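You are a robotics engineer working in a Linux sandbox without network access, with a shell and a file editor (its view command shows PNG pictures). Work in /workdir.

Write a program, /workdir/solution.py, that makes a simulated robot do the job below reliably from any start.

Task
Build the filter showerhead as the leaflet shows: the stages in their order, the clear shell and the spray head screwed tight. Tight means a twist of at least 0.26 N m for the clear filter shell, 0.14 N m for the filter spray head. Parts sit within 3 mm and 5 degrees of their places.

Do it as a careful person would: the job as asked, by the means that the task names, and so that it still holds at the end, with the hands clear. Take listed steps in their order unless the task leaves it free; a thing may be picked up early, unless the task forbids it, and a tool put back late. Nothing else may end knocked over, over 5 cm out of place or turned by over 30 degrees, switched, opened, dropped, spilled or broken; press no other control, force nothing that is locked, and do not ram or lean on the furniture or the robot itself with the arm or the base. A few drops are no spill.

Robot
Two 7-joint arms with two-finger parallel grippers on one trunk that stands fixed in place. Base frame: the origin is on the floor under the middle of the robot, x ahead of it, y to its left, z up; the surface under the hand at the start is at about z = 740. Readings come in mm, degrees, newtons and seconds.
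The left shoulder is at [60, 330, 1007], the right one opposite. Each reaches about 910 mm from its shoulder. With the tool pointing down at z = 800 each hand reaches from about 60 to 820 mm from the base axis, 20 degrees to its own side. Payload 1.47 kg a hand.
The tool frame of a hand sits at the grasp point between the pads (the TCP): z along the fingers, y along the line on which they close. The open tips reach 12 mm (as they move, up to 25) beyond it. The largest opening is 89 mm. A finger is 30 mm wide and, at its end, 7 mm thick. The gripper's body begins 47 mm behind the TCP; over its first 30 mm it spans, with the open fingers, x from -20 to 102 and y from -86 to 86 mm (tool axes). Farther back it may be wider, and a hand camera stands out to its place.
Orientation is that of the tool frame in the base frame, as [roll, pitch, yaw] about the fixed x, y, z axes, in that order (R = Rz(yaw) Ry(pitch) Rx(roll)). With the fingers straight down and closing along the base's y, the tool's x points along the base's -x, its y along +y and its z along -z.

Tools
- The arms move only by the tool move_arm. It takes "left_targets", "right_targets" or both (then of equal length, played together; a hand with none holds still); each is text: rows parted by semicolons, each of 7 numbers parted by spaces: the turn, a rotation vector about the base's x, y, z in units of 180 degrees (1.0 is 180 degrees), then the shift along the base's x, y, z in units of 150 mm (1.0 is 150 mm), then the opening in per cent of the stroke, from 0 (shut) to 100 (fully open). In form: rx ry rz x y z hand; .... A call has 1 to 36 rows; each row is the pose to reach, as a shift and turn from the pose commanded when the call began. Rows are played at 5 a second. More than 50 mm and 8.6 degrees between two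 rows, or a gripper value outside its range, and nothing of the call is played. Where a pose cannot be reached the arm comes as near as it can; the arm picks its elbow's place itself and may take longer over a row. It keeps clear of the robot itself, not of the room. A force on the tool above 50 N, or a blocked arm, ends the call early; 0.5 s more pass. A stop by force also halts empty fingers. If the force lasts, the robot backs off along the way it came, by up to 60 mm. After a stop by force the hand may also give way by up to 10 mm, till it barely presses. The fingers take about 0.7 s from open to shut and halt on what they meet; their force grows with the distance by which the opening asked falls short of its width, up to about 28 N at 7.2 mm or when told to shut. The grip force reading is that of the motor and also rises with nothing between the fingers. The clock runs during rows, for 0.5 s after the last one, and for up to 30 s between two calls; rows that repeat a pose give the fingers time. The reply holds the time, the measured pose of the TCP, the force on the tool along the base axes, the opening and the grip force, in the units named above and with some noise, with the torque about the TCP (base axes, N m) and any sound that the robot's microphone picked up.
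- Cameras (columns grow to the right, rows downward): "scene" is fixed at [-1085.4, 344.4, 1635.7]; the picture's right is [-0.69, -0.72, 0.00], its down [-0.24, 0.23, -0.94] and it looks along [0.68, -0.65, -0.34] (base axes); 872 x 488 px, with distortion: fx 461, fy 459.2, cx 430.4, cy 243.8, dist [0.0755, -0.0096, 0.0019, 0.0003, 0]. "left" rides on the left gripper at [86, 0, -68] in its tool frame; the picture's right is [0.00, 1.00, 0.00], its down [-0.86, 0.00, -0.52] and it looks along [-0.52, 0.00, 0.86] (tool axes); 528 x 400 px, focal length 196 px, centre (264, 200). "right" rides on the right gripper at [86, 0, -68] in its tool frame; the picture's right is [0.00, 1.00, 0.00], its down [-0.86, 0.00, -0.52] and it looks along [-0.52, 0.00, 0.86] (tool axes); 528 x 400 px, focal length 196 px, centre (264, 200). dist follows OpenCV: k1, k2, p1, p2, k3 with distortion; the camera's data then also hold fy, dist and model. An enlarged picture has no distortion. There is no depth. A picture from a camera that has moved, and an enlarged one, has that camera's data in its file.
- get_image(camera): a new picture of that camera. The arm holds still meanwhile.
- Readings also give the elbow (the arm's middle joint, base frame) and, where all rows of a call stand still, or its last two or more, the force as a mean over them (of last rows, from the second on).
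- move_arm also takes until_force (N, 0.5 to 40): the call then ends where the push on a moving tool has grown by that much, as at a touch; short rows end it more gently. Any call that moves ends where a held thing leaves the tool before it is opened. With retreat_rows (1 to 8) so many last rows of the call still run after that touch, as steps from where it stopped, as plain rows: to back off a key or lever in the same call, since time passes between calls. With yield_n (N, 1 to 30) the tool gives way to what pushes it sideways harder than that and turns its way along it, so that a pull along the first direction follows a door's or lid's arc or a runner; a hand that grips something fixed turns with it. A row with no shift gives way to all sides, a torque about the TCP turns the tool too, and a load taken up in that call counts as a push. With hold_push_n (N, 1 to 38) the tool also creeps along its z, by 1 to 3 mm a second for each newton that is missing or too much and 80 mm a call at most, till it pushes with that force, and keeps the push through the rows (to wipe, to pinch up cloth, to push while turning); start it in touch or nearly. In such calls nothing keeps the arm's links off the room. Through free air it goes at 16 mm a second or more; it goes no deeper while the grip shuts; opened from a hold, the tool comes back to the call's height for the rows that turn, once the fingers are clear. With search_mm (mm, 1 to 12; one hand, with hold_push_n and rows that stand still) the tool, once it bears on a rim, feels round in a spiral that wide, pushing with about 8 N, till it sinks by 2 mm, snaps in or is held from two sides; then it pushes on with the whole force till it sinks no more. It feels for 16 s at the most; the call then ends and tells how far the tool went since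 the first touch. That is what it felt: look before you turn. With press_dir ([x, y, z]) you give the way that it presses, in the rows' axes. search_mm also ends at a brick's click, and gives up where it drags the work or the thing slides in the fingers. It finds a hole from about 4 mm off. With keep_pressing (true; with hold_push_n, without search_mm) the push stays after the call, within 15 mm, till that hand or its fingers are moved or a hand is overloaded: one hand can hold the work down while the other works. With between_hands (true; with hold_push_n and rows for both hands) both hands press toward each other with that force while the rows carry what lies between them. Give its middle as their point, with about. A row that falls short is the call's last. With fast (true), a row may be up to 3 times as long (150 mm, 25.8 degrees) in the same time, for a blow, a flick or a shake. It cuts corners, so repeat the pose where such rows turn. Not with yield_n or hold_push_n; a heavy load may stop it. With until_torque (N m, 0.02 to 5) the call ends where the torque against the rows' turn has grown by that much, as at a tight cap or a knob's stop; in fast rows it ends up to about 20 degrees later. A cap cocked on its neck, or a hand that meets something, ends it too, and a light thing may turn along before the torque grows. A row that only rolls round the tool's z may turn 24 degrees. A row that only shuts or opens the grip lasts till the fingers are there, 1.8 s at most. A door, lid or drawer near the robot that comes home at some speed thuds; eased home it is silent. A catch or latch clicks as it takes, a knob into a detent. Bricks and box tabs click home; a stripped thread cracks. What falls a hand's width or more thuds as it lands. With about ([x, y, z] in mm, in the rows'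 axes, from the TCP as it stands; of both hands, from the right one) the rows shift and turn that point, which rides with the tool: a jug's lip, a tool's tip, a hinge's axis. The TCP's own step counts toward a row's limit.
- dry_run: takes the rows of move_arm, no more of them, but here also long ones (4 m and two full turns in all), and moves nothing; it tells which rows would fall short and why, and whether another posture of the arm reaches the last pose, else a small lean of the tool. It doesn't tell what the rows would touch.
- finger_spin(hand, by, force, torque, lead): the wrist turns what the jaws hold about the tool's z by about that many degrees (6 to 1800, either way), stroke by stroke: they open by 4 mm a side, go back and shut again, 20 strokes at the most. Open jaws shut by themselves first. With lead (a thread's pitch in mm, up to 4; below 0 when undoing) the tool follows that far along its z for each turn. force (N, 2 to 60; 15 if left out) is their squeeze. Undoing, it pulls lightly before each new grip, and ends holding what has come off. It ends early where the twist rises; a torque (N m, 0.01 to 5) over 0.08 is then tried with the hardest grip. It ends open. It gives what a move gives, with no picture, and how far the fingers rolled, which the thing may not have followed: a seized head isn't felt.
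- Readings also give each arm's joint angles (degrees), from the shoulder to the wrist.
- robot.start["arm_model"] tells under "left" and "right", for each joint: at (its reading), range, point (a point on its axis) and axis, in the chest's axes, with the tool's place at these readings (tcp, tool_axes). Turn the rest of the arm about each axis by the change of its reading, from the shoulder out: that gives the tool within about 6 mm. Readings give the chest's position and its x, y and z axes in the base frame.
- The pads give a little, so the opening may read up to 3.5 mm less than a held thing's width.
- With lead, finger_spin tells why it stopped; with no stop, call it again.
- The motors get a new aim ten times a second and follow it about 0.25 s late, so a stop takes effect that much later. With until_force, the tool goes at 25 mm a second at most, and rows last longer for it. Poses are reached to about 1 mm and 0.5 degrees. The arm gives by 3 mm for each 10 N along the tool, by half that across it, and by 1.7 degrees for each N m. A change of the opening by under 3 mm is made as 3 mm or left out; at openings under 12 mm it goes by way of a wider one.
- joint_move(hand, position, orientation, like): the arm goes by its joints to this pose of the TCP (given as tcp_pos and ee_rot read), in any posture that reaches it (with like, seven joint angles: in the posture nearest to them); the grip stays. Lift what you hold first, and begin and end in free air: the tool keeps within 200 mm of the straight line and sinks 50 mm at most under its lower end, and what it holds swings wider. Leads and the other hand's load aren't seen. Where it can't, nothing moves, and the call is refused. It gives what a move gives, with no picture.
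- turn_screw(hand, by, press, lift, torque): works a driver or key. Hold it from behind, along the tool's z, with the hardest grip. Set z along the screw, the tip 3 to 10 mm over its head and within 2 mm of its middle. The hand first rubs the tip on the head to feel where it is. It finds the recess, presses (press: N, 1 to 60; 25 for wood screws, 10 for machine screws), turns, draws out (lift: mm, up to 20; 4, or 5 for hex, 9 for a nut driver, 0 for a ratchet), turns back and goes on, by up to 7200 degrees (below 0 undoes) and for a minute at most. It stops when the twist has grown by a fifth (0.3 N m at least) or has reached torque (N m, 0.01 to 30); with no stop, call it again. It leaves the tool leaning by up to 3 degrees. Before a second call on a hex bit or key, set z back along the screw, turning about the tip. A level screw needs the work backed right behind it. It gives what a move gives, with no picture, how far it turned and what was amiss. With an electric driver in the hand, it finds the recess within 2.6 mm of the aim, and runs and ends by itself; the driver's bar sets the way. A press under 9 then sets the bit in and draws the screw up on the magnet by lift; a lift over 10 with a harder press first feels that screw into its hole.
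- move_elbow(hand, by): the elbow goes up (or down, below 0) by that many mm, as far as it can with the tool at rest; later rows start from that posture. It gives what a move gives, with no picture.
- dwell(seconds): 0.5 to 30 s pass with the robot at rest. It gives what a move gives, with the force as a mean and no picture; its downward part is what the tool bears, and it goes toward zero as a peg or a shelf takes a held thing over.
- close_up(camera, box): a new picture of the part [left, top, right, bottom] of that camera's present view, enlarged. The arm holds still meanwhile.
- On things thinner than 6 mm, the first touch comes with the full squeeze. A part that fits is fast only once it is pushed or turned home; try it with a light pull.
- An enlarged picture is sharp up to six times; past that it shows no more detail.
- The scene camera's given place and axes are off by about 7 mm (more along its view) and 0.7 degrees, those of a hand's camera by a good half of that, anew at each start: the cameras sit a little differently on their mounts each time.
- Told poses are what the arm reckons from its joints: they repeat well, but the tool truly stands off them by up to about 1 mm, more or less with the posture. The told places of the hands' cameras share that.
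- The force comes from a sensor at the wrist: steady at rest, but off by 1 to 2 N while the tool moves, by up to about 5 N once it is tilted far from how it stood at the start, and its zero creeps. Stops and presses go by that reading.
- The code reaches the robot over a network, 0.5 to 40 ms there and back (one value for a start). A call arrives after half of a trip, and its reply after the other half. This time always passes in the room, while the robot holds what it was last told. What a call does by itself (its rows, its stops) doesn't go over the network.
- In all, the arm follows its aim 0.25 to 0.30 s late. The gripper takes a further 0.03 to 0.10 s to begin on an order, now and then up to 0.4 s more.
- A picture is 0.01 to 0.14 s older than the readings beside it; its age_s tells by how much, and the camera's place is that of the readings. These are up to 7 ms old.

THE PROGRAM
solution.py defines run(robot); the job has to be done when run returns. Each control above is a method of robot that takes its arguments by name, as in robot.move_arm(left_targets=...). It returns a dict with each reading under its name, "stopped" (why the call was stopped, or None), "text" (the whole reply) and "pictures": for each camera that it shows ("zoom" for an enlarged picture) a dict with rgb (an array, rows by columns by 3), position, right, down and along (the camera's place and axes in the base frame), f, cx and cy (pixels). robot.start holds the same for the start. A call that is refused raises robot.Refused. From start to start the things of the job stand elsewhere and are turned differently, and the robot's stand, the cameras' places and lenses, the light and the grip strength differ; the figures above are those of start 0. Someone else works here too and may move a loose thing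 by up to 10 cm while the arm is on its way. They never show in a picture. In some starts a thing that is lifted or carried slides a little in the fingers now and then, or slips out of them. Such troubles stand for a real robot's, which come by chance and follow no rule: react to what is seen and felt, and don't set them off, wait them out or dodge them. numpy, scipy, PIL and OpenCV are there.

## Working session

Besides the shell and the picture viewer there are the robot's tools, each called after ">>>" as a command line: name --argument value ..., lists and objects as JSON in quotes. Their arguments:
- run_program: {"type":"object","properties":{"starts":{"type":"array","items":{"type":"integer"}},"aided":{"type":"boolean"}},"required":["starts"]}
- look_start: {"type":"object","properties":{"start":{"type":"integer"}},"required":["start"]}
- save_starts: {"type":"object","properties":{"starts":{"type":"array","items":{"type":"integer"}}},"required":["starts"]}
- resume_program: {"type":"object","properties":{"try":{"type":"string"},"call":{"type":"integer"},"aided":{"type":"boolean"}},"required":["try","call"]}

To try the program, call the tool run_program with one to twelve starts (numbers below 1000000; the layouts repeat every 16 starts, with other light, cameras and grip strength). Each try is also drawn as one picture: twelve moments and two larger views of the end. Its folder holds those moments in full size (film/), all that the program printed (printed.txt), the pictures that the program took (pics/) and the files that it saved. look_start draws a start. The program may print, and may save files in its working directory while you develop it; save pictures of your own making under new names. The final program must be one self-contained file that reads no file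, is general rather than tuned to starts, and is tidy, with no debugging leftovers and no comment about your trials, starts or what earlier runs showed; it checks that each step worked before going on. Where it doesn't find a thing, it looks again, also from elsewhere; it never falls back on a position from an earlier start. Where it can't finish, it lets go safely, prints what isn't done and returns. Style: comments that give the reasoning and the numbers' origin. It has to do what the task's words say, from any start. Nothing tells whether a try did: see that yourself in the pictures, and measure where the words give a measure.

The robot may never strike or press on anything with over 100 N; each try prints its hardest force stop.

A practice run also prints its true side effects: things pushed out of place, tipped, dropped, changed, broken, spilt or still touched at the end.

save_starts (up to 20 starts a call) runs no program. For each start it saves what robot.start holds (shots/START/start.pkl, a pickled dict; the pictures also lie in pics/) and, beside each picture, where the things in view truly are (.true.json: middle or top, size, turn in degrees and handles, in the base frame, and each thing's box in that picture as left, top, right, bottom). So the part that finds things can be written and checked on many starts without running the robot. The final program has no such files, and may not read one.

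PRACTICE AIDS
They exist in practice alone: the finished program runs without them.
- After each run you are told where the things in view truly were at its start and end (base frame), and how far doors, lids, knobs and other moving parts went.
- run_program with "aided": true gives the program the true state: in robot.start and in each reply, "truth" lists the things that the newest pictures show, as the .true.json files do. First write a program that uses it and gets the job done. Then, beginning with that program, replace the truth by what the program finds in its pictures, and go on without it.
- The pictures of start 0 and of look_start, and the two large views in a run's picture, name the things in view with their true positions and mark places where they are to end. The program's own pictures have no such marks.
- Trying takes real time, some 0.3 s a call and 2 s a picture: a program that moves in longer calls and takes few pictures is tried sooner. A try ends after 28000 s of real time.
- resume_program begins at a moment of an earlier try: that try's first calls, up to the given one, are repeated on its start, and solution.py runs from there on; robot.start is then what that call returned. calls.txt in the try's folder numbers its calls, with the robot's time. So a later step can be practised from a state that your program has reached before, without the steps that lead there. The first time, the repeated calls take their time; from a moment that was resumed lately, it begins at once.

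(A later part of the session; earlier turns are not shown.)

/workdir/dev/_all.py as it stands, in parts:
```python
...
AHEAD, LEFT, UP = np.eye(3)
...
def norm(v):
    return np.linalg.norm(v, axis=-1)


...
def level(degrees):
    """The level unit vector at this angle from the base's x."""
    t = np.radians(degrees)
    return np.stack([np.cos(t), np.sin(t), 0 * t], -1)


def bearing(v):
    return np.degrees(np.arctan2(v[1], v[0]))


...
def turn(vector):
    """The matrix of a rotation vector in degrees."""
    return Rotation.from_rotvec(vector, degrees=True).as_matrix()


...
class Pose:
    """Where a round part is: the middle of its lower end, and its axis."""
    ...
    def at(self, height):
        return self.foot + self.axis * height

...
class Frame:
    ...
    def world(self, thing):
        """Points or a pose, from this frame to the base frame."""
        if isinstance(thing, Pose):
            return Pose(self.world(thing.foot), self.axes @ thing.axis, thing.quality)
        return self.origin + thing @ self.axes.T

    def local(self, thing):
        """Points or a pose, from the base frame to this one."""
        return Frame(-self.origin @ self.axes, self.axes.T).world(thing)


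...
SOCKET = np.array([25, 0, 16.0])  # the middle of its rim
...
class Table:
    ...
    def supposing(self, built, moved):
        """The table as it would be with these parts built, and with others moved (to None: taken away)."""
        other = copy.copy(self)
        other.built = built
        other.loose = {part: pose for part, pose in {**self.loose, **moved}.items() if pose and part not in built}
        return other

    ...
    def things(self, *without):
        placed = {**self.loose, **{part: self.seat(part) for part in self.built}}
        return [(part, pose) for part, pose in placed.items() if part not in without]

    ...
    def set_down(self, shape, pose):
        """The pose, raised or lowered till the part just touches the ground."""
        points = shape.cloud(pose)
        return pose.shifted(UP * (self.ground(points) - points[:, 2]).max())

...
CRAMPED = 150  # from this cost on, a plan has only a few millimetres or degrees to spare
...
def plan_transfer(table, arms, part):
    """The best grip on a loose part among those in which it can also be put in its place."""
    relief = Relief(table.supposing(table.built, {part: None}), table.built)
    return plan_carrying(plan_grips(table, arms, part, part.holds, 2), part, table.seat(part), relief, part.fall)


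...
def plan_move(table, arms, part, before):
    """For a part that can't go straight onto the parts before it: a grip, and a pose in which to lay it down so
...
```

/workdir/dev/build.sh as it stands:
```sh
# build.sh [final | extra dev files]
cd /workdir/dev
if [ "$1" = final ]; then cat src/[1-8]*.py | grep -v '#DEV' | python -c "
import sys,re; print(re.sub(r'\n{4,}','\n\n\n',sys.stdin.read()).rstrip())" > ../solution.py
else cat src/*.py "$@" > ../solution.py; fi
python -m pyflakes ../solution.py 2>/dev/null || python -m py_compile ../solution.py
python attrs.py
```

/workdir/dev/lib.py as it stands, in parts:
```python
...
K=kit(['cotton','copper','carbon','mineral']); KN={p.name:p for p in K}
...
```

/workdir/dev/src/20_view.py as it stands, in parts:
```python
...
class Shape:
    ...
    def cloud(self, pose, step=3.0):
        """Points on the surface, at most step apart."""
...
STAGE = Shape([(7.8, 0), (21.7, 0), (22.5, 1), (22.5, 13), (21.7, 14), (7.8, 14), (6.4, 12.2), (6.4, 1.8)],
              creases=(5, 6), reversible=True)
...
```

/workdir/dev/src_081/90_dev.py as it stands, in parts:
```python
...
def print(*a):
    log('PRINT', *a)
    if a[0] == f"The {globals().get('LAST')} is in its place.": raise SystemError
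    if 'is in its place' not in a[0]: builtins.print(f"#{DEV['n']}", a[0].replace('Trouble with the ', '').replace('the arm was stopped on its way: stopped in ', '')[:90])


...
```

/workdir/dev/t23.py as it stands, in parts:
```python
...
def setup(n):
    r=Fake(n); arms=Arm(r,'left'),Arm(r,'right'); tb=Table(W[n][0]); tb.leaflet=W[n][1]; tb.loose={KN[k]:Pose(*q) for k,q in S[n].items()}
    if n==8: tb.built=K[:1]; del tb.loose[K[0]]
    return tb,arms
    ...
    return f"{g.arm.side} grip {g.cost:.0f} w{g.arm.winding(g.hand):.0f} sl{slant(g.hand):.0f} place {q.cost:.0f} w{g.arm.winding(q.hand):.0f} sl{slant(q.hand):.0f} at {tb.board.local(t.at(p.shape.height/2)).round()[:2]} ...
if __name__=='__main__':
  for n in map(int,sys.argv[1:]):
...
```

>>> run_program --starts '[608,609,610,611,612,613,614,615,616,617,618,619]' --aided false

```text
start 608: the program ran to its end; ended at 949 s after 563 calls; force stops 0; side effects: none; picture: runs/084_start608/film.png
truly, at the start (base frame, mm): shower filter base middle [438.0, -185.0, 809.0], turned -15.0 degrees; filter housing seal middle [448.0, 34.0, 757.0], turned -89.0 degrees; steel filter screen middle [447.0, 124.0, 758.0], turned -89.0 degrees; cotton filter stage middle [646.0, -382.0, 747.0], turned 108.0 degrees; copper filter stage middle [664.0, 128.0, 755.0], turned 54.0 degrees; carbon filter stage middle [522.0, -179.0, 755.0], turned -167.0 degrees; mineral filter stage middle [576.0, 146.0, 755.0], turned -135.0 degrees; steel filter screen middle [453.0, -306.0, 758.0], turned -89.0 degrees; flow restrictor middle [386.0, -39.0, 757.0], turned -21.0 degrees; clear filter shell middle [607.0, -228.0, 776.0], turned -129.0 degrees; filter spray head middle [654.0, -2.0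, 780.0], turned -99.0 degrees; brown work board middle [535.0, -89.0, 752.0], turned -89.0 degrees
truly, at the end (base frame, mm): shower filter base middle [560.0, -89.0, 809.0], turned -32.0 degrees; filter housing seal middle [560.0, -89.0, 780.0], turned -112.0 degrees; steel filter screen middle [560.0, -89.0, 854.0], turned -94.0 degrees; cotton filter stage middle [561.0, -88.0, 803.0], turned 108.0 degrees; copper filter stage middle [561.0, -89.0, 817.0], turned 94.0 degrees; carbon filter stage middle [561.0, -89.0, 831.0], turned 158.0 degrees; mineral filter stage middle [561.0, -89.0, 845.0], turned -140.0 degrees; flow restrictor middle [560.0, -89.0, 895.0], turned -27.0 degrees; clear filter shell middle [560.0, -89.0, 837.0], turned 64.0 degrees; filter spray head middle [560.0, -89.0, 916.0], turned -101.0 degrees
The base is in its place.
The seal is in its place.
The lower screen is in its place.
The cotton stage is in its place.
The copper stage is in its place.
The carbon stage is in its place.
The mineral stage is in its place.
The upper screen is in its place.
The shell is tightened with 0.58 N m.
The shell is in its place.
The restrictor is in its place.
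The spray head is tightened with 0.30 N m.
The spray head is in its place.
The showerhead is built.

start 609: the program ran to its end; ended at 1053 s after 616 calls; force stops 0; side effects: none; picture: runs/084_start609/film.png
truly, at the start (base frame, mm): shower filter base middle [290.0, -61.0, 809.0], turned -109.0 degrees; filter housing seal middle [359.0, 134.0, 757.0], turned -90.0 degrees; steel filter screen middle [359.0, 225.0, 758.0], turned -90.0 degrees; cotton filter stage middle [530.0, -254.0, 755.0], turned -17.0 degrees; copper filter stage middle [560.0, 23.0, 755.0], turned 51.0 degrees; carbon filter stage middle [434.0, -77.0, 755.0], turned 95.0 degrees; mineral filter stage middle [415.0, 302.0, 747.0], turned -29.0 degrees; steel filter screen middle [359.0, -205.0, 758.0], turned -90.0 degrees; flow restrictor middle [298.0, 3.0, 757.0], turned -118.0 degrees; clear filter shell middle [523.0, -97.0, 776.0], turned -48.0 degrees; filter spray head middle [518.0, 167.0, 780.0], turned 16.0 degrees; brown work board middle [444.0, 10.0, 752.0], turned -90.0 degrees
truly, at the end (base frame, mm): shower filter base middle [469.0, 10.0, 809.0], turned -93.0 degrees; filter housing seal middle [470.0, 10.0, 780.0], turned -110.0 degrees; steel filter screen middle [469.0, 10.0, 854.0], turned -93.0 degrees; cotton filter stage middle [470.0, 10.0, 803.0], turned -26.0 degrees; copper filter stage middle [469.0, 10.0, 817.0], turned 46.0 degrees; carbon filter stage middle [469.0, 10.0, 831.0], turned 166.0 degrees; mineral filter stage middle [469.0, 10.0, 845.0], turned -31.0 degrees; flow restrictor middle [470.0, 9.0, 895.0], turned -120.0 degrees; clear filter shell middle [470.0, 10.0, 837.0], turned 62.0 degrees;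 filter spray head middle [470.0, 10.0, 916.0], turned 14.0 degrees
The base is in its place.
The seal is in its place.
The lower screen is in its place.
Trouble with the cotton stage: the fingers don't hold it.
The lower screen is in its place.
The cotton stage is in its place.
Trouble with the copper stage: the robot refused a move (row 2 steps farther than a row can; nothing moved).
The copper stage is in its place.
The carbon stage is in its place.
The mineral stage is in its place.
The upper screen is in its place.
Trouble with the shell: the arm was stopped on its way: stopped in row 6 (right hand): the held thing left the tool; the commanded pose is now the measured one.
The upper screen is in its place.
The shell is tightened with 0.71 N m.
The shell is in its place.
The restrictor is in its place.
The spray head is tightened with 0.33 N m.
The spray head is in its place.
The showerhead is built.

start 610: the program ran to its end; ended at 1223 s after 689 calls; force stops 0; side effects: none; picture: runs/084_start610/film.png
truly, at the start (base frame, mm): shower filter base middle [480.0, -146.0, 809.0], turned -80.0 degrees; filter housing seal middle [443.0, -18.0, 757.0], turned -92.0 degrees; steel filter screen middle [446.0, 73.0, 758.0], turned -92.0 degrees; cotton filter stage middle [674.0, -412.0, 754.0], turned -47.0 degrees; copper filter stage middle [605.0, 23.0, 755.0], turned -136.0 degrees; carbon filter stage middle [538.0, -240.0, 755.0], turned 88.0 degrees; mineral filter stage middle [514.0, 152.0, 747.0], turned 65.0 degrees; steel filter screen middle [434.0, -357.0, 758.0], turned -92.0 degrees; flow restrictor middle [476.0, -214.0, 757.0], turned -156.0 degrees; clear filter shell middle [648.0, -291.0, 775.0], turned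 177.0 degrees; filter spray head middle [639.0, -203.0, 780.0], turned 4.0 degrees; brown work board middle [525.0, -145.0, 752.0], turned -92.0 degrees
truly, at the end (base frame, mm): shower filter base middle [550.0, -145.0, 809.0], turned -95.0 degrees; filter housing seal middle [551.0, -145.0, 780.0], turned -110.0 degrees; steel filter screen middle [550.0, -145.0, 794.0], turned -97.0 degrees; cotton filter stage middle [550.0, -145.0, 803.0], turned -80.0 degrees; copper filter stage middle [550.0, -146.0, 817.0], turned -136.0 degrees; carbon filter stage middle [550.0, -145.0, 831.0], turned 41.0 degrees; mineral filter stage middle [551.0, -146.0, 845.0], turned 66.0 degrees; steel filter screen middle [551.0, -146.0, 854.0], turned -93.0 degrees; clear filter shell middle [550.0, -145.0, 837.0], turned 84.0 degrees; filter spray head middle [550.0, -145.0, 916.0], turned 121.0 degrees
truly, parts that move: heated towel rail switch slides from 0 (shut) to 13 (open) mm: 0 at the start, 0 to 0 on the way, 0 at the end
The base is in its place.
The seal is in its place.
The lower screen is in its place.
The cotton stage is in its place.
Trouble with the copper stage: the arm was stopped on its way: stopped in row 6 (right hand): the held thing left the tool; the commanded pose is now the measured one.
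The cotton stage is in its place.
The copper stage is in its place.
The carbon stage is in its place.
Trouble with the mineral stage: the arm was stopped on its way: stopped in row 6 (left hand): the held thing left the tool; the commanded pose is now the measured one.
The carbon stage is in its place.
Trouble with the mineral stage: the arm was stopped on its way: stopped in row 6 (right hand): the held thing left the tool; the commanded pose is now the measured one.
The carbon stage is in its place.
The mineral stage is in its place.
The upper screen is in its place.
The shell is tightened with 0.52 N m.
The shell is in its place.
The restrictor is in its place.
The spray head is tightened with 0.35 N m.
The spray head is in its place.
The showerhead is built.

start 611: the program ran to its end; ended at 915 s after 543 calls; force stops 0; side effects: none; picture: runs/084_start611/film.png
truly, at the start (base frame, mm): shower filter base middle [364.0, -72.0, 809.0], turned 13.0 degrees; filter housing seal middle [405.0, 139.0, 757.0], turned -91.0 degrees; steel filter screen middle [406.0, 230.0, 758.0], turned -90.0 degrees; cotton filter stage middle [623.0, -264.0, 752.0], turned -20.0 degrees; copper filter stage middle [633.0, -40.0, 755.0], turned 92.0 degrees; carbon filter stage middle [491.0, -67.0, 755.0], turned 36.0 degrees; mineral filter stage middle [516.0, 103.0, 755.0], turned -43.0 degrees; steel filter screen middle [402.0, -200.0, 758.0], turned -90.0 degrees; flow restrictor middle [337.0, 39.0, 757.0], turned -106.0 degrees; clear filter shell middle [624.0, -130.0, 776.0], turned 90.0 degrees; filter spray head middle [656.0, 296.0, 772.0], turned 175.0 degrees; brown work board middle [489.0, 14.0, 752.0], turned -90.0 degrees
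truly, at the end (base frame, mm): shower filter base middle [514.0, 14.0, 809.0], turned 26.0 degrees; filter housing seal middle [515.0, 14.0, 780.0], turned -110.0 degrees; steel filter screen middle [514.0, 14.0, 854.0], turned -92.0 degrees; cotton filter stage middle [514.0, 14.0, 803.0], turned -24.0 degrees; copper filter stage middle [514.0, 14.0, 817.0], turned 90.0 degrees; carbon filter stage middle [514.0, 14.0, 831.0], turned 42.0 degrees; mineral filter stage middle [514.0, 14.0, 845.0], turned -90.0 degrees; steel filter screen middle [514.0, 14.0, 794.0], turned -92.0 degrees; flow restrictor middle [514.0, 14.0, 895.0], turned -109.0 degrees; clear filter shell middle [514.0, 14.0, 837.0], turned -115.0 degrees; filter spray head middle [514.0, 14.0, 916.0], turned 173.0 degrees
truly, parts that move: heated towel rail switch slides from 0 (shut) to 13 (open) mm: 0 at the start, 0 to 0 on the way, 0 at the end
The base is in its place.
The seal is in its place.
The lower screen is in its place.
The cotton stage is in its place.
The copper stage is in its place.
The carbon stage is in its place.
The mineral stage is in its place.
The upper screen is in its place.
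The shell is tightened with 0.56 N m.
The shell is in its place.
The restrictor is in its place.
The spray head is tightened with 0.32 N m.
The spray head is in its place.
The showerhead is built.

start 612: the program ran to its end; ended at 647 s after 365 calls; force stops 0; side effects: none; picture: runs/084_start612/film.png
truly, at the start (base frame, mm): shower filter base middle [446.0, -40.0, 809.0], turned 58.0 degrees; filter housing seal middle [498.0, 59.0, 757.0], turned -89.0 degrees; steel filter screen middle [496.0, 149.0, 758.0], turned -89.0 degrees; cotton filter stage middle [695.0, -384.0, 747.0], turned 97.0 degrees; copper filter stage middle [728.0, -4.0, 755.0], turned -76.0 degrees; carbon filter stage middle [528.0, -51.0, 755.0], turned -95.0 degrees; mineral filter stage middle [571.0, 68.0, 755.0], turned -169.0 degrees; steel filter screen middle [504.0, -281.0, 758.0], turned -89.0 degrees; flow restrictor middle [431.0, -201.0, 757.0], turned -105.0 degrees; clear filter shell middle [654.0, -200.0, 776.0], turned -179.0 degrees; filter spray head middle [672.0, -84.0, 780.0], turned 10.0 degrees; brown work board middle [585.0, -64.0, 752.0], turned -89.0 degrees
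truly, at the end (base frame, mm): shower filter base middle [610.0, -63.0, 809.0], turned -29.0 degrees; filter housing seal middle [611.0, -63.0, 780.0], turned -89.0 degrees; steel filter screen middle [496.0, 149.0, 758.0], turned -89.0 degrees; cotton filter stage middle [611.0, -63.0, 803.0], turned 98.0 degrees; copper filter stage middle [728.0, -4.0, 755.0], turned -76.0 degrees; carbon filter stage middle [528.0, -51.0, 755.0], turned -95.0 degrees; mineral filter stage middle [571.0, 68.0, 755.0], turned -169.0 degrees; steel filter screen middle [611.0, -63.0, 794.0], turned -89.0 degrees; flow restrictor middle [431.0, -201.0, 757.0], turned -105.0 degrees; clear filter shell middle [654.0, -215.0, 776.0], turned -93.0 degrees; filter spray head middle [690.0, 3.0, 771.0], turned -6.0 degrees
truly, parts that move: heated towel rail switch slides from 0 (shut) to 13 (open) mm: 0 at the start, 0 to 0 on the way, 0 at the end
The base is in its place.
The seal is in its place.
The lower screen is in its place.
The cotton stage is in its place.
Trouble with the copper stage: there is no room to take it.
Trouble with the copper stage: there is no room to take it.
Trouble with the copper stage: there is no room to take it.
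Trouble with the copper stage: there is no room to take it.
Trouble with the copper stage: there is no room to take it.
Trouble with the copper stage: there is no room to take it.
Trouble with the copper stage: there is no room to take it.
Trouble with the copper stage: there is no room to take it.
Trouble with the copper stage: there is no room to take it.
Trouble with the copper stage: there is no room to take it.
Trouble with the copper stage: there is no room to take it.
Trouble with the copper stage: there is no room to take it.
Trouble with the copper stage: there is no room to take it.
Trouble with the copper stage: there is no room to take it.
Stopped: the copper stage can't be put in its place. Not in place: copper stage, carbon stage, mineral stage, upper screen, shell, restrictor, spray head.

start 613: the program ran to its end; ended at 996 s after 580 calls; force stops 0; side effects: none; picture: runs/084_start613/film.png
truly, at the start (base frame, mm): shower filter base middle [323.0, -137.0, 809.0], turned 119.0 degrees; filter housing seal middle [359.0, 34.0, 757.0], turned -90.0 degrees; steel filter screen middle [359.0, 125.0, 758.0], turned -90.0 degrees; cotton filter stage middle [438.0, -396.0, 747.0], turned -150.0 degrees; copper filter stage middle [529.0, 199.0, 747.0], turned 80.0 degrees; carbon filter stage middle [426.0, -170.0, 755.0], turned 9.0 degrees; mineral filter stage middle [430.0, 155.0, 755.0], turned 25.0 degrees; steel filter screen middle [359.0, -305.0, 758.0], turned -90.0 degrees; flow restrictor middle [377.0, -28.0, 757.0], turned -120.0 degrees; clear filter shell middle [554.0, -167.0, 776.0], turned 110.0 degrees; filter spray head middle [529.0, 108.0, 780.0], turned -128.0 degrees; brown work board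 middle [444.0, -90.0, 752.0], turned -90.0 degrees; shower filter leaflet middle [732.0, -96.0, 873.0], turned -92.0 degrees
truly, at the end (base frame, mm): shower filter base middle [469.0, -90.0, 809.0], turned 87.0 degrees; filter housing seal middle [470.0, -90.0, 780.0], turned 9.0 degrees; steel filter screen middle [469.0, -90.0, 854.0], turned -95.0 degrees; cotton filter stage middle [470.0, -90.0, 803.0], turned -154.0 degrees; copper filter stage middle [469.0, -90.0, 817.0], turned -116.0 degrees; carbon filter stage middle [469.0, -90.0, 831.0], turned -9.0 degrees; mineral filter stage middle [469.0, -90.0, 845.0], turned -34.0 degrees; flow restrictor middle [469.0, -90.0, 895.0], turned -110.0 degrees; clear filter shell middle [469.0, -90.0, 837.0], turned -78.0 degrees; filter spray head middle [469.0, -90.0, 916.0], turned -133.0 degrees
The base is in its place.
The seal is in its place.
The lower screen is in its place.
The cotton stage is in its place.
The copper stage is in its place.
The carbon stage is in its place.
The mineral stage is in its place.
The upper screen is in its place.
The shell is tightened with 0.47 N m.
The shell is in its place.
The restrictor is in its place.
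The spray head is tightened with 0.29 N m.
The spray head is tightened with 0.44 N m.
The spray head is in its place.
The showerhead is built.

start 614: the program ran to its end; ended at 992 s after 581 calls; force stops 0; side effects: none; picture: runs/084_start614/film.png
truly, at the start (base frame, mm): shower filter base middle [340.0, 6.0, 809.0], turned -81.0 degrees; filter housing seal middle [359.0, 84.0, 757.0], turned -90.0 degrees; steel filter screen middle [359.0, 175.0, 758.0], turned -90.0 degrees; cotton filter stage middle [578.0, -199.0, 755.0], turned -50.0 degrees; copper filter stage middle [507.0, 267.0, 747.0], turned 11.0 degrees; carbon filter stage middle [386.0, -134.0, 755.0], turned 153.0 degrees; mineral filter stage middle [477.0, 158.0, 755.0], turned 78.0 degrees; steel filter screen middle [359.0, -255.0, 758.0], turned -90.0 degrees; flow restrictor middle [438.0, -137.0, 757.0], turned -26.0 degrees; clear filter shell middle [566.0, -114.0, 776.0], turned -123.0 degrees; filter spray head middle [586.0, 222.0, 780.0], turned -98.0 degrees; brown work board middle [444.0, -40.0, 752.0], turned -90.0 degrees; shower filter leaflet middle [749.0, -10.0, 873.0], turned -93.0 degrees
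truly, at the end (base frame, mm): shower filter base middle [469.0, -40.0, 809.0], turned -93.0 degrees; filter housing seal middle [470.0, -40.0, 780.0], turned -109.0 degrees; steel filter screen middle [469.0, -40.0, 854.0], turned -99.0 degrees; cotton filter stage middle [468.0, -40.0, 803.0], turned 100.0 degrees; copper filter stage middle [469.0, -40.0, 817.0], turned -159.0 degrees; carbon filter stage middle [469.0, -40.0, 831.0], turned 110.0 degrees; mineral filter stage middle [469.0, -40.0, 845.0], turned 74.0 degrees; steel filter screen middle [468.0, -40.0, 794.0], turned -91.0 degrees; flow restrictor middle [469.0, -40.0, 895.0], turned 33.0 degrees; clear filter shell middle [469.0, -40.0, 837.0], turned 63.0 degrees; filter spray head middle [469.0, -40.0, 916.0], turned -100.0 degrees
The base is in its place.
The seal is in its place.
The lower screen is in its place.
The cotton stage is in its place.
Trouble with the copper stage: it is no longer between the fingers.
The copper stage is in its place.
The carbon stage is in its place.
The mineral stage is in its place.
The upper screen is in its place.
The shell is tightened with 0.48 N m.
The shell is in its place.
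The restrictor is in its place.
The spray head is tightened with 0.33 N m.
The spray head is in its place.
The showerhead is built.

start 615: the program ran to its end; ended at 1067 s after 614 calls; force stops 0; side effects: none; picture: runs/084_start615/film.png
truly, at the start (base frame, mm): shower filter base middle [410.0, -99.0, 809.0], turned 176.0 degrees; filter housing seal middle [459.0, 84.0, 757.0], turned -90.0 degrees; steel filter screen middle [459.0, 175.0, 758.0], turned -90.0 degrees; cotton filter stage middle [584.0, -214.0, 755.0], turned 146.0 degrees; copper filter stage middle [644.0, 143.0, 755.0], turned 143.0 degrees; carbon filter stage middle [376.0, -21.0, 753.0], turned -38.0 degrees; mineral filter stage middle [565.0, 113.0, 755.0], turned -95.0 degrees; steel filter screen middle [459.0, -255.0, 758.0], turned -90.0 degrees; flow restrictor middle [376.0, -269.0, 749.0], turned 75.0 degrees; clear filter shell middle [667.0, -61.0, 776.0], turned -7.0 degrees; filter spray head middle [602.0, 286.0, 772.0], turned 7.0 degrees; brown work board middle [544.0, -40.0, 752.0], turned -90.0 degrees
truly, at the end (base frame, mm): shower filter base middle [569.0, -40.0, 809.0], turned 147.0 degrees; filter housing seal middle [570.0, -41.0, 780.0], turned -94.0 degrees; steel filter screen middle [569.0, -41.0, 794.0], turned -95.0 degrees; cotton filter stage middle [569.0, -41.0, 803.0], turned 144.0 degrees; copper filter stage middle [570.0, -41.0, 817.0], turned 139.0 degrees; carbon filter stage middle [569.0, -41.0, 831.0], turned 32.0 degrees; mineral filter stage middle [570.0, -40.0, 845.0], turned -100.0 degrees; steel filter screen middle [569.0, -40.0, 854.0], turned -94.0 degrees; clear filter shell middle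 [569.0, -40.0, 837.0], turned -82.0 degrees; filter spray head middle [569.0, -40.0, 916.0], turned 8.0 degrees
The base is in its place.
The seal is in its place.
The lower screen is in its place.
The cotton stage is in its place.
The copper stage is in its place.
The carbon stage is in its place.
The mineral stage is in its place.
The upper screen is in its place.
The shell is tightened with 0.54 N m.
The shell is in its place.
The restrictor is in its place.
Trouble with the spray head: the arm was stopped on its way: stopped in row 9 (left hand): the held thing left the tool; the commanded pose is now the measured one.
The restrictor is in its place.
The spray head is tightened with 0.33 N m.
The spray head is in its place.
The showerhead is built.

start 616: the program ran to its end; ended at 826 s after 471 calls; force stops 0; side effects: none; picture: runs/084_start616/film.png
truly, at the start (base frame, mm): shower filter base middle [419.0, -40.0, 809.0], turned -90.0 degrees; filter housing seal middle [309.0, 84.0, 757.0], turned -90.0 degrees; steel filter screen middle [309.0, 175.0, 758.0], turned -90.0 degrees; cotton filter stage middle [309.0, -337.0, 747.0], turned -146.0 degrees; copper filter stage middle [536.0, 290.0, 747.0], turned -147.0 degrees; carbon filter stage middle [390.0, -198.0, 755.0], turned 32.0 degrees; mineral filter stage middle [412.0, 252.0, 747.0], turned -63.0 degrees; steel filter screen middle [309.0, -255.0, 758.0], turned -90.0 degrees; flow restrictor middle [364.0, -36.0, 757.0], turned 120.0 degrees; clear filter shell middle [505.0, -50.0, 776.0], turned -70.0 degrees; filter spray head middle [486.0, 56.0, 780.0], turned -35.0 degrees; brown work board middle [394.0, -40.0, 752.0], turned -90.0 degrees;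 shower filter leaflet middle [719.0, -95.0, 873.0], turned -98.0 degrees
truly, at the end (base frame, mm): shower filter base middle [419.0, -40.0, 809.0], turned -93.0 degrees; filter housing seal middle [419.0, -40.0, 780.0], turned -14.0 degrees; steel filter screen middle [419.0, -40.0, 794.0], turned -122.0 degrees; cotton filter stage middle [419.0, -40.0, 803.0], turned -177.0 degrees; copper filter stage middle [419.0, -40.0, 817.0], turned -149.0 degrees; carbon filter stage middle [419.0, -40.0, 831.0], turned 29.0 degrees; mineral filter stage middle [419.0, -40.0, 845.0], turned -65.0 degrees; steel filter screen middle [419.0, -40.0, 854.0], turned -91.0 degrees; flow restrictor middle [419.0, -40.0, 895.0], turned 30.0 degrees; clear filter shell middle [419.0, -40.0, 837.0], turned 93.0 degrees; filter spray head middle [419.0, -40.0, 916.0], turned -52.0 degrees
The seal is in its place.
The lower screen is in its place.
The cotton stage is in its place.
The copper stage is in its place.
The carbon stage is in its place.
The mineral stage is in its place.
The upper screen is in its place.
The shell is tightened with 0.61 N m.
The shell is in its place.
The restrictor is in its place.
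The spray head is tightened with 0.31 N m.
The spray head is in its place.
The showerhead is built.

start 617: the program ran to its end; ended at 1058 s after 614 calls; force stops 0; side effects: none; picture: runs/084_start617/film.png
truly, at the start (base frame, mm): shower filter base middle [392.0, 34.0, 809.0], turned 56.0 degrees; filter housing seal middle [436.0, 175.0, 757.0], turned -88.0 degrees; steel filter screen middle [433.0, 266.0, 758.0], turned -88.0 degrees; cotton filter stage middle [533.0, -188.0, 755.0], turned -29.0 degrees; copper filter stage middle [704.0, 344.0, 747.0], turned 119.0 degrees; carbon filter stage middle [479.0, -19.0, 755.0], turned -76.0 degrees; mineral filter stage middle [553.0, 353.0, 747.0], turned -99.0 degrees; steel filter screen middle [448.0, -164.0, 758.0], turned -88.0 degrees; flow restrictor middle [481.0, -68.0, 757.0], turned 71.0 degrees; clear filter shell middle [646.0, 4.0, 776.0], turned 120.0 degrees; filter spray head middle [653.0, 175.0, 780.0], turned -21.0 degrees; brown work board middle [525.0, 54.0, 752.0], turned -88.0 degrees
truly, at the end (base frame, mm): shower filter base middle [551.0, 54.0, 809.0], turned 29.0 degrees; filter housing seal middle [551.0, 55.0, 780.0], turned -77.0 degrees; steel filter screen middle [550.0, 54.0, 794.0], turned -93.0 degrees; cotton filter stage middle [550.0, 54.0, 803.0], turned -5.0 degrees; copper filter stage middle [551.0, 55.0, 817.0], turned 114.0 degrees; carbon filter stage middle [551.0, 55.0, 831.0], turned -66.0 degrees; mineral filter stage middle [551.0, 55.0, 845.0], turned -104.0 degrees; steel filter screen middle [551.0, 55.0, 854.0], turned -87.0 degrees; flow restrictor middle [551.0, 54.0, 895.0], turned 68.0 degrees; clear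 filter shell middle [551.0, 54.0, 837.0], turned -90.0 degrees; filter spray head middle [551.0, 54.0, 916.0], turned -23.0 degrees
The base is in its place.
The seal is in its place.
The lower screen is in its place.
The cotton stage is in its place.
The copper stage is in its place.
The carbon stage is in its place.
The mineral stage is in its place.
The upper screen is in its place.
The shell is tightened with 0.53 N m.
The shell is in its place.
The restrictor is in its place.
The spray head is tightened with 0.31 N m.
The spray head is in its place.
The showerhead is built.

start 618: the program ran to its end; ended at 1024 s after 597 calls; force stops 0; side effects: none; picture: runs/084_start618/film.png
truly, at the start (base frame, mm): shower filter base middle [505.0, -43.0, 809.0], turned -83.0 degrees; filter housing seal middle [409.0, 185.0, 757.0], turned -90.0 degrees; steel filter screen middle [409.0, 275.0, 758.0], turned -90.0 degrees; cotton filter stage middle [485.0, -213.0, 753.0], turned 39.0 degrees; copper filter stage middle [624.0, 266.0, 755.0], turned -17.0 degrees; carbon filter stage middle [373.0, -79.0, 755.0], turned -25.0 degrees; mineral filter stage middle [499.0, 334.0, 753.0], turned 104.0 degrees; steel filter screen middle [409.0, -155.0, 758.0], turned -90.0 degrees; flow restrictor middle [396.0, -23.0, 757.0], turned 153.0 degrees; clear filter shell middle [627.0, 44.0, 776.0], turned 65.0 degrees; filter spray head middle [642.0, 363.0, 772.0], turned -166.0 degrees; brown work board middle [494.0, 60.0, 752.0], turned -90.0 degrees; shower filter leaflet middle [822.0, 73.0, 873.0], turned -91.0 degrees
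truly, at the end (base frame, mm): shower filter base middle [519.0, 60.0, 809.0], turned -93.0 degrees; filter housing seal middle [520.0, 60.0, 780.0], turned -94.0 degrees; steel filter screen middle [519.0, 60.0, 854.0], turned -94.0 degrees; cotton filter stage middle [519.0, 60.0, 803.0], turned 36.0 degrees; copper filter stage middle [519.0, 60.0, 817.0], turned -21.0 degrees; carbon filter stage middle [519.0, 60.0, 831.0], turned -27.0 degrees; mineral filter stage middle [519.0, 60.0, 845.0], turned 116.0 degrees; steel filter screen middle [519.0, 60.0, 794.0], turned -93.0 degrees; flow restrictor middle [520.0, 60.0, 895.0], turned 148.0 degrees; clear filter shell middle [519.0, 60.0, 837.0], turned -122.0 degrees; filter spray head middle [519.0, 60.0, 916.0], turned -173.0 degrees
The base is in its place.
The seal is in its place.
The lower screen is in its place.
The cotton stage is in its place.
The copper stage is in its place.
The carbon stage is in its place.
Trouble with the mineral stage: the arm was stopped on its way: stopped in row 4 (left hand): the held thing left the tool; the commanded pose is now the measured one.
The carbon stage is in its place.
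The mineral stage is in its place.
The upper screen is in its place.
The shell is tightened with 0.54 N m.
The shell is in its place.
The restrictor is in its place.
The spray head is tightened with 0.35 N m.
The spray head is tightened with 0.42 N m.
The spray head is in its place.
The showerhead is built.

start 619: the program ran to its end; ended at 910 s after 549 calls; force stops 0; side effects: none; picture: runs/084_start619/film.png
truly, at the start (base frame, mm): shower filter base middle [294.0, -84.0, 809.0], turned -26.0 degrees; filter housing seal middle [359.0, 84.0, 757.0], turned -90.0 degrees; steel filter screen middle [359.0, 175.0, 758.0], turned -90.0 degrees; cotton filter stage middle [512.0, -214.0, 755.0], turned 38.0 degrees; copper filter stage middle [503.0, 284.0, 747.0], turned -125.0 degrees; carbon filter stage middle [287.0, 75.0, 755.0], turned 104.0 degrees; mineral filter stage middle [475.0, 104.0, 755.0], turned 76.0 degrees; steel filter screen middle [359.0, -255.0, 758.0], turned -90.0 degrees; flow restrictor middle [325.0, -24.0, 757.0], turned -178.0 degrees; clear filter shell middle [546.0, -24.0, 776.0], turned 90.0 degrees; filter spray head middle [573.0, 65.0, 780.0], turned -178.0 degrees; brown work board middle [444.0, -40.0, 752.0], turned -90.0 degrees; shower filter leaflet middle [751.0, 8.0, 873.0], turned -91.0 degrees
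truly, at the end (base frame, mm): shower filter base middle [469.0, -40.0, 809.0], turned -31.0 degrees; filter housing seal middle [470.0, -40.0, 780.0], turned -14.0 degrees; steel filter screen middle [470.0, -40.0, 794.0], turned -15.0 degrees; cotton filter stage middle [470.0, -40.0, 803.0], turned 112.0 degrees; copper filter stage middle [470.0, -40.0, 817.0], turned -53.0 degrees; carbon filter stage middle [470.0, -40.0, 831.0], turned 103.0 degrees; mineral filter stage middle [470.0, -40.0, 845.0], turned 48.0 degrees; steel filter screen middle [469.0, -40.0, 854.0], turned -103.0 degrees; flow restrictor middle [325.0, -24.0, 757.0], turned -178.0 degrees; clear filter shell middle [533.0, -43.0, 776.0], turned 171.0 degrees; filter spray head middle [573.0, 65.0, 780.0], turned -178.0 degrees
Trouble with the shell: the arm was stopped on its way: stopped in row 5 (right hand): the held thing left the tool; the commanded pose is now the measured one.
The base is in its place.
The seal is in its place.
The lower screen is in its place.
The cotton stage is in its place.
Trouble with the copper stage: the arm was stopped on its way: stopped in row 6 (left hand): the held thing left the tool; the commanded pose is now the measured one.
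The cotton stage is in its place.
The copper stage is in its place.
The carbon stage is in its place.
The mineral stage is in its place.
The upper screen is in its place.
Trouble with the shell: there is no room to take it.
Trouble with the shell: there is no room to take it.
Trouble with the shell: there is no room to take it.
Trouble with the shell: there is no room to take it.
Trouble with the shell: there is no room to take it.
Trouble with the shell: there is no room to take it.
Trouble with the shell: there is no room to take it.
Trouble with the shell: there is no room to take it.
Trouble with the shell: there is no room to take it.
Trouble with the shell: there is no room to take it.
Trouble with the shell: there is no room to take it.
Trouble with the shell: there is no room to take it.
Trouble with the shell: there is no room to take it.
Trouble with the shell: there is no room to take it.
Stopped: the shell can't be put in its place. Not in place: shell, restrictor, spray head.
```

```bash
cd /workdir/dev
sed -n '30,80p' lib.py; cat t28.py; cat resume.py
```

```text
def draw(v,items=(),s=2,label=None):
    im=cv2.resize(v.rgb[:,:,::-1].astype(np.uint8),None,fx=s,fy=s,interpolation=cv2.INTER_CUBIC)
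    for shape,pose in items:
        p=shape.outline(pose,v.eye,2)[0] if shape is not None else pose
        for q,ok in zip(v.project(p),v.shows(p)):
            cv2.circle(im,tuple(np.round((q*s-.5)*8).astype(int).tolist()),6,(0,255,0) if ok else (0,0,255),-1,cv2.LINE_AA,3)
    cv2.putText(im,label or f'#{v.n} '+os.path.basename(v.file),(3,14),0,.5,(0,255,255),1)
    return im
def mont(ims,cols,f='a.png'):
    ims=[cv2.resize(i,ims[0].shape[1::-1]) for i in ims]
    while len(ims)%cols: ims.append(ims[0]*0)
    cv2.imwrite('/workdir/dev/'+f,np.vstack([np.hstack(ims[r:r+cols]) for r in range(0,len(ims),cols)]))
LEAF={0:(853,-19,-82),1:(754,7,-97),3:(820,10,-102),4:(899,-7,-94),5:(732,-96,-92),6:(749,-10,-93),7:(850,-3,-94),8:(719,-95,-98),9:(844,-38,-96),10:(822,73,-91),11:(751,8,-91),12:(893,-152,-89),13:(682,-2,-92),14:(812,-107,-82),15:(695,13,-84)}
def data(n): return views(35 if n<4 else 36,n)
def cdata(n):
    V=data(n); M=pickle.load(open('/workdir/dev/mounts.pkl','rb'))
    for v in V: v.remount(M[n,v.side])
    return V
K=kit(['cotton','copper','carbon','mineral']); KN={p.name:p for p in K}
def table_of(v):
    i=v.info; t=Table(Frame(*i['board'])); t.leaflet=Frame(*i['leaflet']); t.built=K[:i['built']]; t.loose={KN[k]:Pose(*p) for k,p in i['loose'].items()}; return t
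from t23 import *
for n in map(int,sys.argv[1:]):
    tb,arms=setup(n); o=[]
    for k,p in enumerate(K):
        if p not in tb.loose: continue
        t=tb.supposing(K[:k],{}); g=plan_transfer(t,arms,p)
        s=f"{p.name[:3]} {g.cost:.0f}"
        if p.name=='shell':
            if g.cost<CRAMPED:
                q=plan_placing(g.arm,p,g.hold,t.seat(p),Relief(t,t.built),0); s+=f"({g.arm.side[0]} w{g.arm.winding(q.hand):.0f} sl{slant(q.hand):.0f})"
            else:
                m=plan_move(tb,arms,p,K[:8]); s+=' MOVE' if m else ' NOMOVE'
                if m:
                    t=tb.supposing(K[:k],{p:m[1]}); g=plan_transfer(t,arms,p); q=plan_placing(g.arm,p,g.hold,t.seat(p),Relief(t,t.built),0); s+=f"({m[0].cost:.0f} {g.cost:.0f} {g.arm.side[0]} w{g.arm.winding(q.hand):.0f} sl{slant(q.hand):.0f})"
        o.append(s)
    print(n,tb.board.origin[:2].round(),*o,flush=True)
"""resume.py run:start:call[:last part] ... [extra.py] : dev build that goes on from the state at the last picture up to any of these calls"""
import sys,pickle,base64,os,glob
S={}
for a in [a for a in sys.argv[1:] if ':' in a]:
    run,start,call=map(int,a.split(':')[:3]); d=f'/workdir/runs/{run:03d}_start{start}'
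    V=[v for v in pickle.load(open(d+'/views.pkl','rb')) if v['n']<=call]; v=V[-1]
    per={side:[w for w in V if w['side']==side][-1] for side in ('left','right')}
    t=[float(l.split()[1]) for l in open(d+'/calls.txt') if l.split()[0]==str(call)][0]
    S[t]=dict(n=call,last=(a.split(':')+[''])[3].replace('_',' '),v={k:v[k] for k in ('board','leaflet','loose','built','side')},fast=v.get('fast',[]),per={k:{q:w[q] for q in ('mount','offset','brown')} for k,w in per.items()},model=V[0]['model'],lens=V[0]['lens'])
print(list(S))
open('/workdir/dev/_res.py','w').write(f'''
import base64
ALL = pickle.loads(base64.b64decode({base64.b64encode(pickle.dumps(S))!r}))
def _resumed(s, robot):
    RES = ALL[min(ALL, key=lambda t: abs(t - robot.start['time_s']))]; globals()['LAST'] = RES['last']
    robot.start = dict(robot.start, arm_model=RES['model'], pictures={{k: dict(l, rgb=np.zeros((400, 528, 3))) for k, l in RES['lens'].items()}})
    _jinit(s, robot); v = RES['v']; DEV['n'] = RES['n']
    s.parts = kit(['cotton', 'copper', 'carbon', 'mineral']); s.table = Table(Frame(*v['board'])); s.table.leaflet = Frame(*v['leaflet'])
    s.table.built = s.parts[:v['built']]; s.table.loose = {{p: Pose(*v['loose'][p.name], .8) for p in s.parts if p.name in v['loose']}}
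    s.table.fast = {{p for p in s.parts if p.name in RES['fast']}}
    for a in s.arms:
        a.mount_error, a.offset, a.brown = (RES['per'][a.side][q] for q in ('mount', 'offset', 'brown')); a.read(robot.start); a.gap = a.opening
        if a.side == v['side']: s.arm = a
Job.__init__ = _resumed
Job.prepare = lambda s: None
_sv = Job.survey
def _first(s, w): Job.survey = _sv
Job.survey = _first
Job.cramped = lambda s, p: False
''')
os.system('sh /workdir/dev/build.sh _res.py '+' '.join(a for a in sys.argv[1:] if ':' not in a))
```

```bash
cd /workdir/dev; python - <<'E'
from PIL import Image
import glob,os
o=Image.new('RGB',(528*3,800))
for r,s in enumerate((612,619)):
    fs=sorted(glob.glob(f'/workdir/runs/084_start{s}/pics/*.png'),key=lambda f:int(os.path.basename(f).split('_')[0]))
    print(len(fs),fs[-3:])
    for i,f in enumerate(fs[-3:]): o.paste(Image.open(f).resize((528,400)),(528*i,400*r))
o.save('a.png')
E
```

```text
115 ['/workdir/runs/084_start612/pics/402_zoom.png', '/workdir/runs/084_start612/pics/405_zoom.png', '/workdir/runs/084_start612/pics/406_zoom.png']
180 ['/workdir/runs/084_start619/pics/593_zoom.png', '/workdir/runs/084_start619/pics/596_zoom.png', '/workdir/runs/084_start619/pics/597_zoom.png']
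```

View /workdir/dev/a.png

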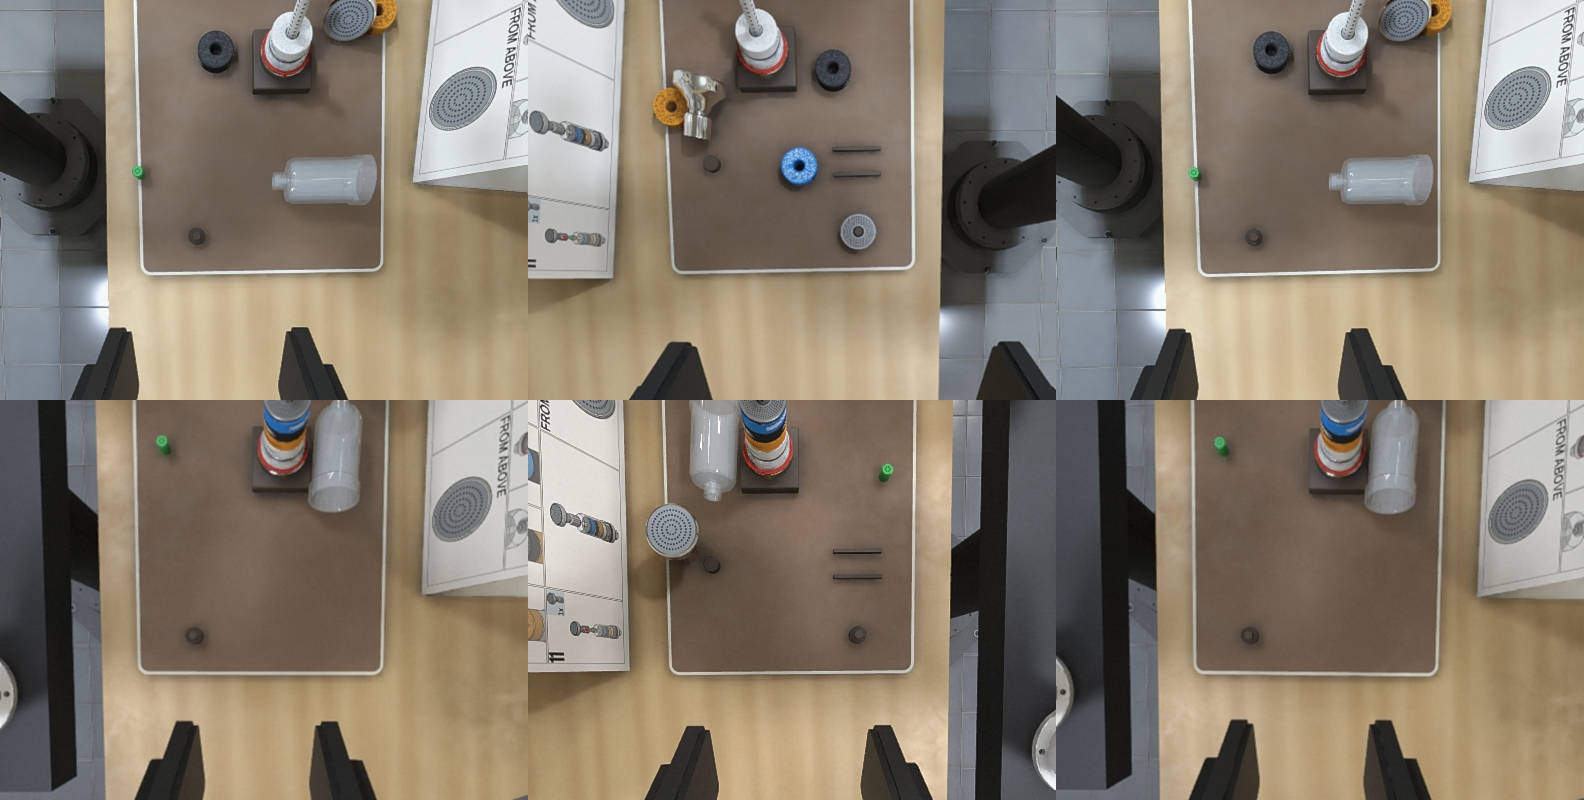

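```bash
cd /workdir/dev; cat t23.py; cat > t51.py <<'E'
"""Monte Carlo: one part displaced (any resting attitude); is the job blocked?  t51.py seed count"""
from t23 import *
import time,_all
_all.log=lambda *a:None
def touching(tb,p,pose):
    a=p.shape.cloud(pose)
    from scipy.spatial import cKDTree
    for o,q in tb.things(p):
        if norm(q.foot-pose.foot)<250:
            if cKDTree(o.shape.cloud(q)).query(a)[0].min()<2 or norm((q.at(o.shape.height/2)-pose.at(p.shape.height/2))[:2])<25: return True
    return False
def scene(seed):
    rng=np.random.default_rng(seed)
    while True:
        n=rng.choice([k for k in range(16) if k!=2]); tb,arms=setup(n)
        sh=KN['shell']
        if plan_transfer(tb.supposing(K[:8],{}),arms,sh).cost>=CRAMPED:
            if n not in MOVED: MOVED[n]=plan_move(tb,arms,sh,K[:8])
            if MOVED[n]: tb.loose[sh]=MOVED[n][1]
        k=rng.integers(11); p=K[k]
        if p not in tb.loose: continue
        tb=tb.supposing(K[:k],{})
        for _ in range(50):
            tilt=p.tilts[0] if rng.random()<.5 else rng.choice(p.tilts)
            if p.shape is STAGE and rng.random()<.8: tilt=0
            if p is sh and rng.random()<.8: tilt=91
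            ax=turn(level(rng.uniform(0,360))*tilt)@UP
            s=rng.random()*(rng.random()<.5)
            c=tb.loose[p].at(p.shape.height/2)*(1-s)+s*tb.board.world(SOCKET)+level(rng.uniform(0,360))*rng.uniform(0,100)
            pose=tb.set_down(p.shape,Pose(c-ax*p.shape.height/2,ax))
            if p.shape.cloud(pose)[:,2].min()>tb.board.origin[2]+1 or touching(tb,p,pose): continue
            if tb.leaflet.local(p.shape.cloud(pose))[:,0].max()>0 or tb.board.local(c)[0]<-195: continue
            tb.loose[p]=pose; return n,tb,arms,p,tilt
MOVED={}
if __name__=='__main__':
    out=[]
    for seed in range(int(sys.argv[1]),int(sys.argv[2])):
        n,tb,arms,p,tilt=scene(seed); t=time.time()
        r='ok' if plan_transfer(tb,arms,p).cost<np.inf else 'move' if plan_move(tb,arms,p,tb.built) else 'STUCK'
        c=tb.loose[p].at(p.shape.height/2)
        print(r,seed,n,p.name,tilt,'xy',c[:2].round(),'rel socket',(tb.board.local(c)-SOCKET)[:2].round(),'leaflet',tb.leaflet.local(c)[:2].round(),'ax',round(bearing(tb.loose[p].axis)),round(time.time()-t,1),flush=True)
        if r=='STUCK': out.append((seed,n,K.index(p),{q.name:(v.foot,v.axis) for q,v in tb.loose.items()}))
    pickle.dump(out,open(f'stuck{sys.argv[1]}.pkl','wb'))
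E
export OMP_NUM_THREADS=1; (timeout 560 python t51.py 0 110 > o1.txt 2>&1 &) ; timeout 560 python t51.py 1000 1110 > o2.txt 2>&1; sleep 5; cat o1.txt o2.txt | cut -d' ' -f1 | sort | uniq -c; grep -h STUCK o1.txt o2.txt
```

```text
from lib import *
import time,_all
_all.log=lambda *a:0
W=pickle.load(open('frames.pkl','rb'))
def start_table(n):
    T=truth(n); V=cdata(n)
    tb=Table(W[n][0]); tb.leaflet=W[n][1]
    for p,k in zip(K,'base seal screen0 cotton copper carbon mineral screen1 shell restrictor head'.split()):
        t=T[k]; c=np.array(t['centre'],float); P=Pose(c-UP*p.shape.height/2)
        v=min(V[4:-1],key=lambda v:norm(c-v.info['truth']['centre']))
        if k=='shell':
            P=max([q for h in V[2:4] for q in tb.spot(p,h,p.tilts[:1]) if norm(q.at(55)-c)<20],key=lambda q:q.quality); P=tb.examine(p,v,P)
        elif t['tilt']>2: P=tb.examine(p,v,P)
        tb.loose[p]=P
    return {p.name:(q.foot,q.axis) for p,q in tb.loose.items()}
if not os.path.exists('starts.pkl'): pickle.dump({n:start_table(n) for n in range(16)},open('starts.pkl','wb'))
S=pickle.load(open('starts.pkl','rb'))
def setup(n):
    r=Fake(n); arms=Arm(r,'left'),Arm(r,'right'); tb=Table(W[n][0]); tb.leaflet=W[n][1]; tb.loose={KN[k]:Pose(*q) for k,q in S[n].items()}
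    if n==8: tb.built=K[:1]; del tb.loose[K[0]]
    return tb,arms
def show(tb,p,m):
    if not m: return 'NO MOVE'
    g,t=m; q=plan_placing(g.arm,p,g.hold,t,Relief(tb.supposing(tb.built,{p:None})),0)
    return f"{g.arm.side} grip {g.cost:.0f} w{g.arm.winding(g.hand):.0f} sl{slant(g.hand):.0f} place {q.cost:.0f} w{g.arm.winding(q.hand):.0f} sl{slant(q.hand):.0f} at {tb.board.local(t.at(p.shape.height/2)).round()[:2]} ax {t.axis.round(1)}"
if __name__=='__main__':
  for n in map(int,sys.argv[1:]):
    tb,arms=setup(n); p=KN['shell']; t=time.time(); c=plan_transfer(tb.supposing(K[:8],{}),arms,p).cost
    print(n,round(c,0),show(tb,p,plan_move(tb,arms,p,K[:8])) if c>CRAMPED else '',round(time.time()-t),'s',flush=True)
      4 STUCK
     20 move
    196 ok
STUCK 27 0 upper screen 0 xy [590. -24.] rel socket [31. 66.] leaflet [-166.   33.] ax 0 1.1
STUCK 1020 13 mineral stage 90 xy [334. 241.] rel socket [-84. 182.] leaflet [-259.  233.] ax 180 7.7
STUCK 1021 3 copper stage 0 xy [676. -51.] rel socket [163. -64.] leaflet [-33. -90.] ax 0 2.6
STUCK 1039 8 restrictor 0 xy [405.  11.] rel socket [-14.  51.] leaflet [-231.   63.] ax 0 3.2
```

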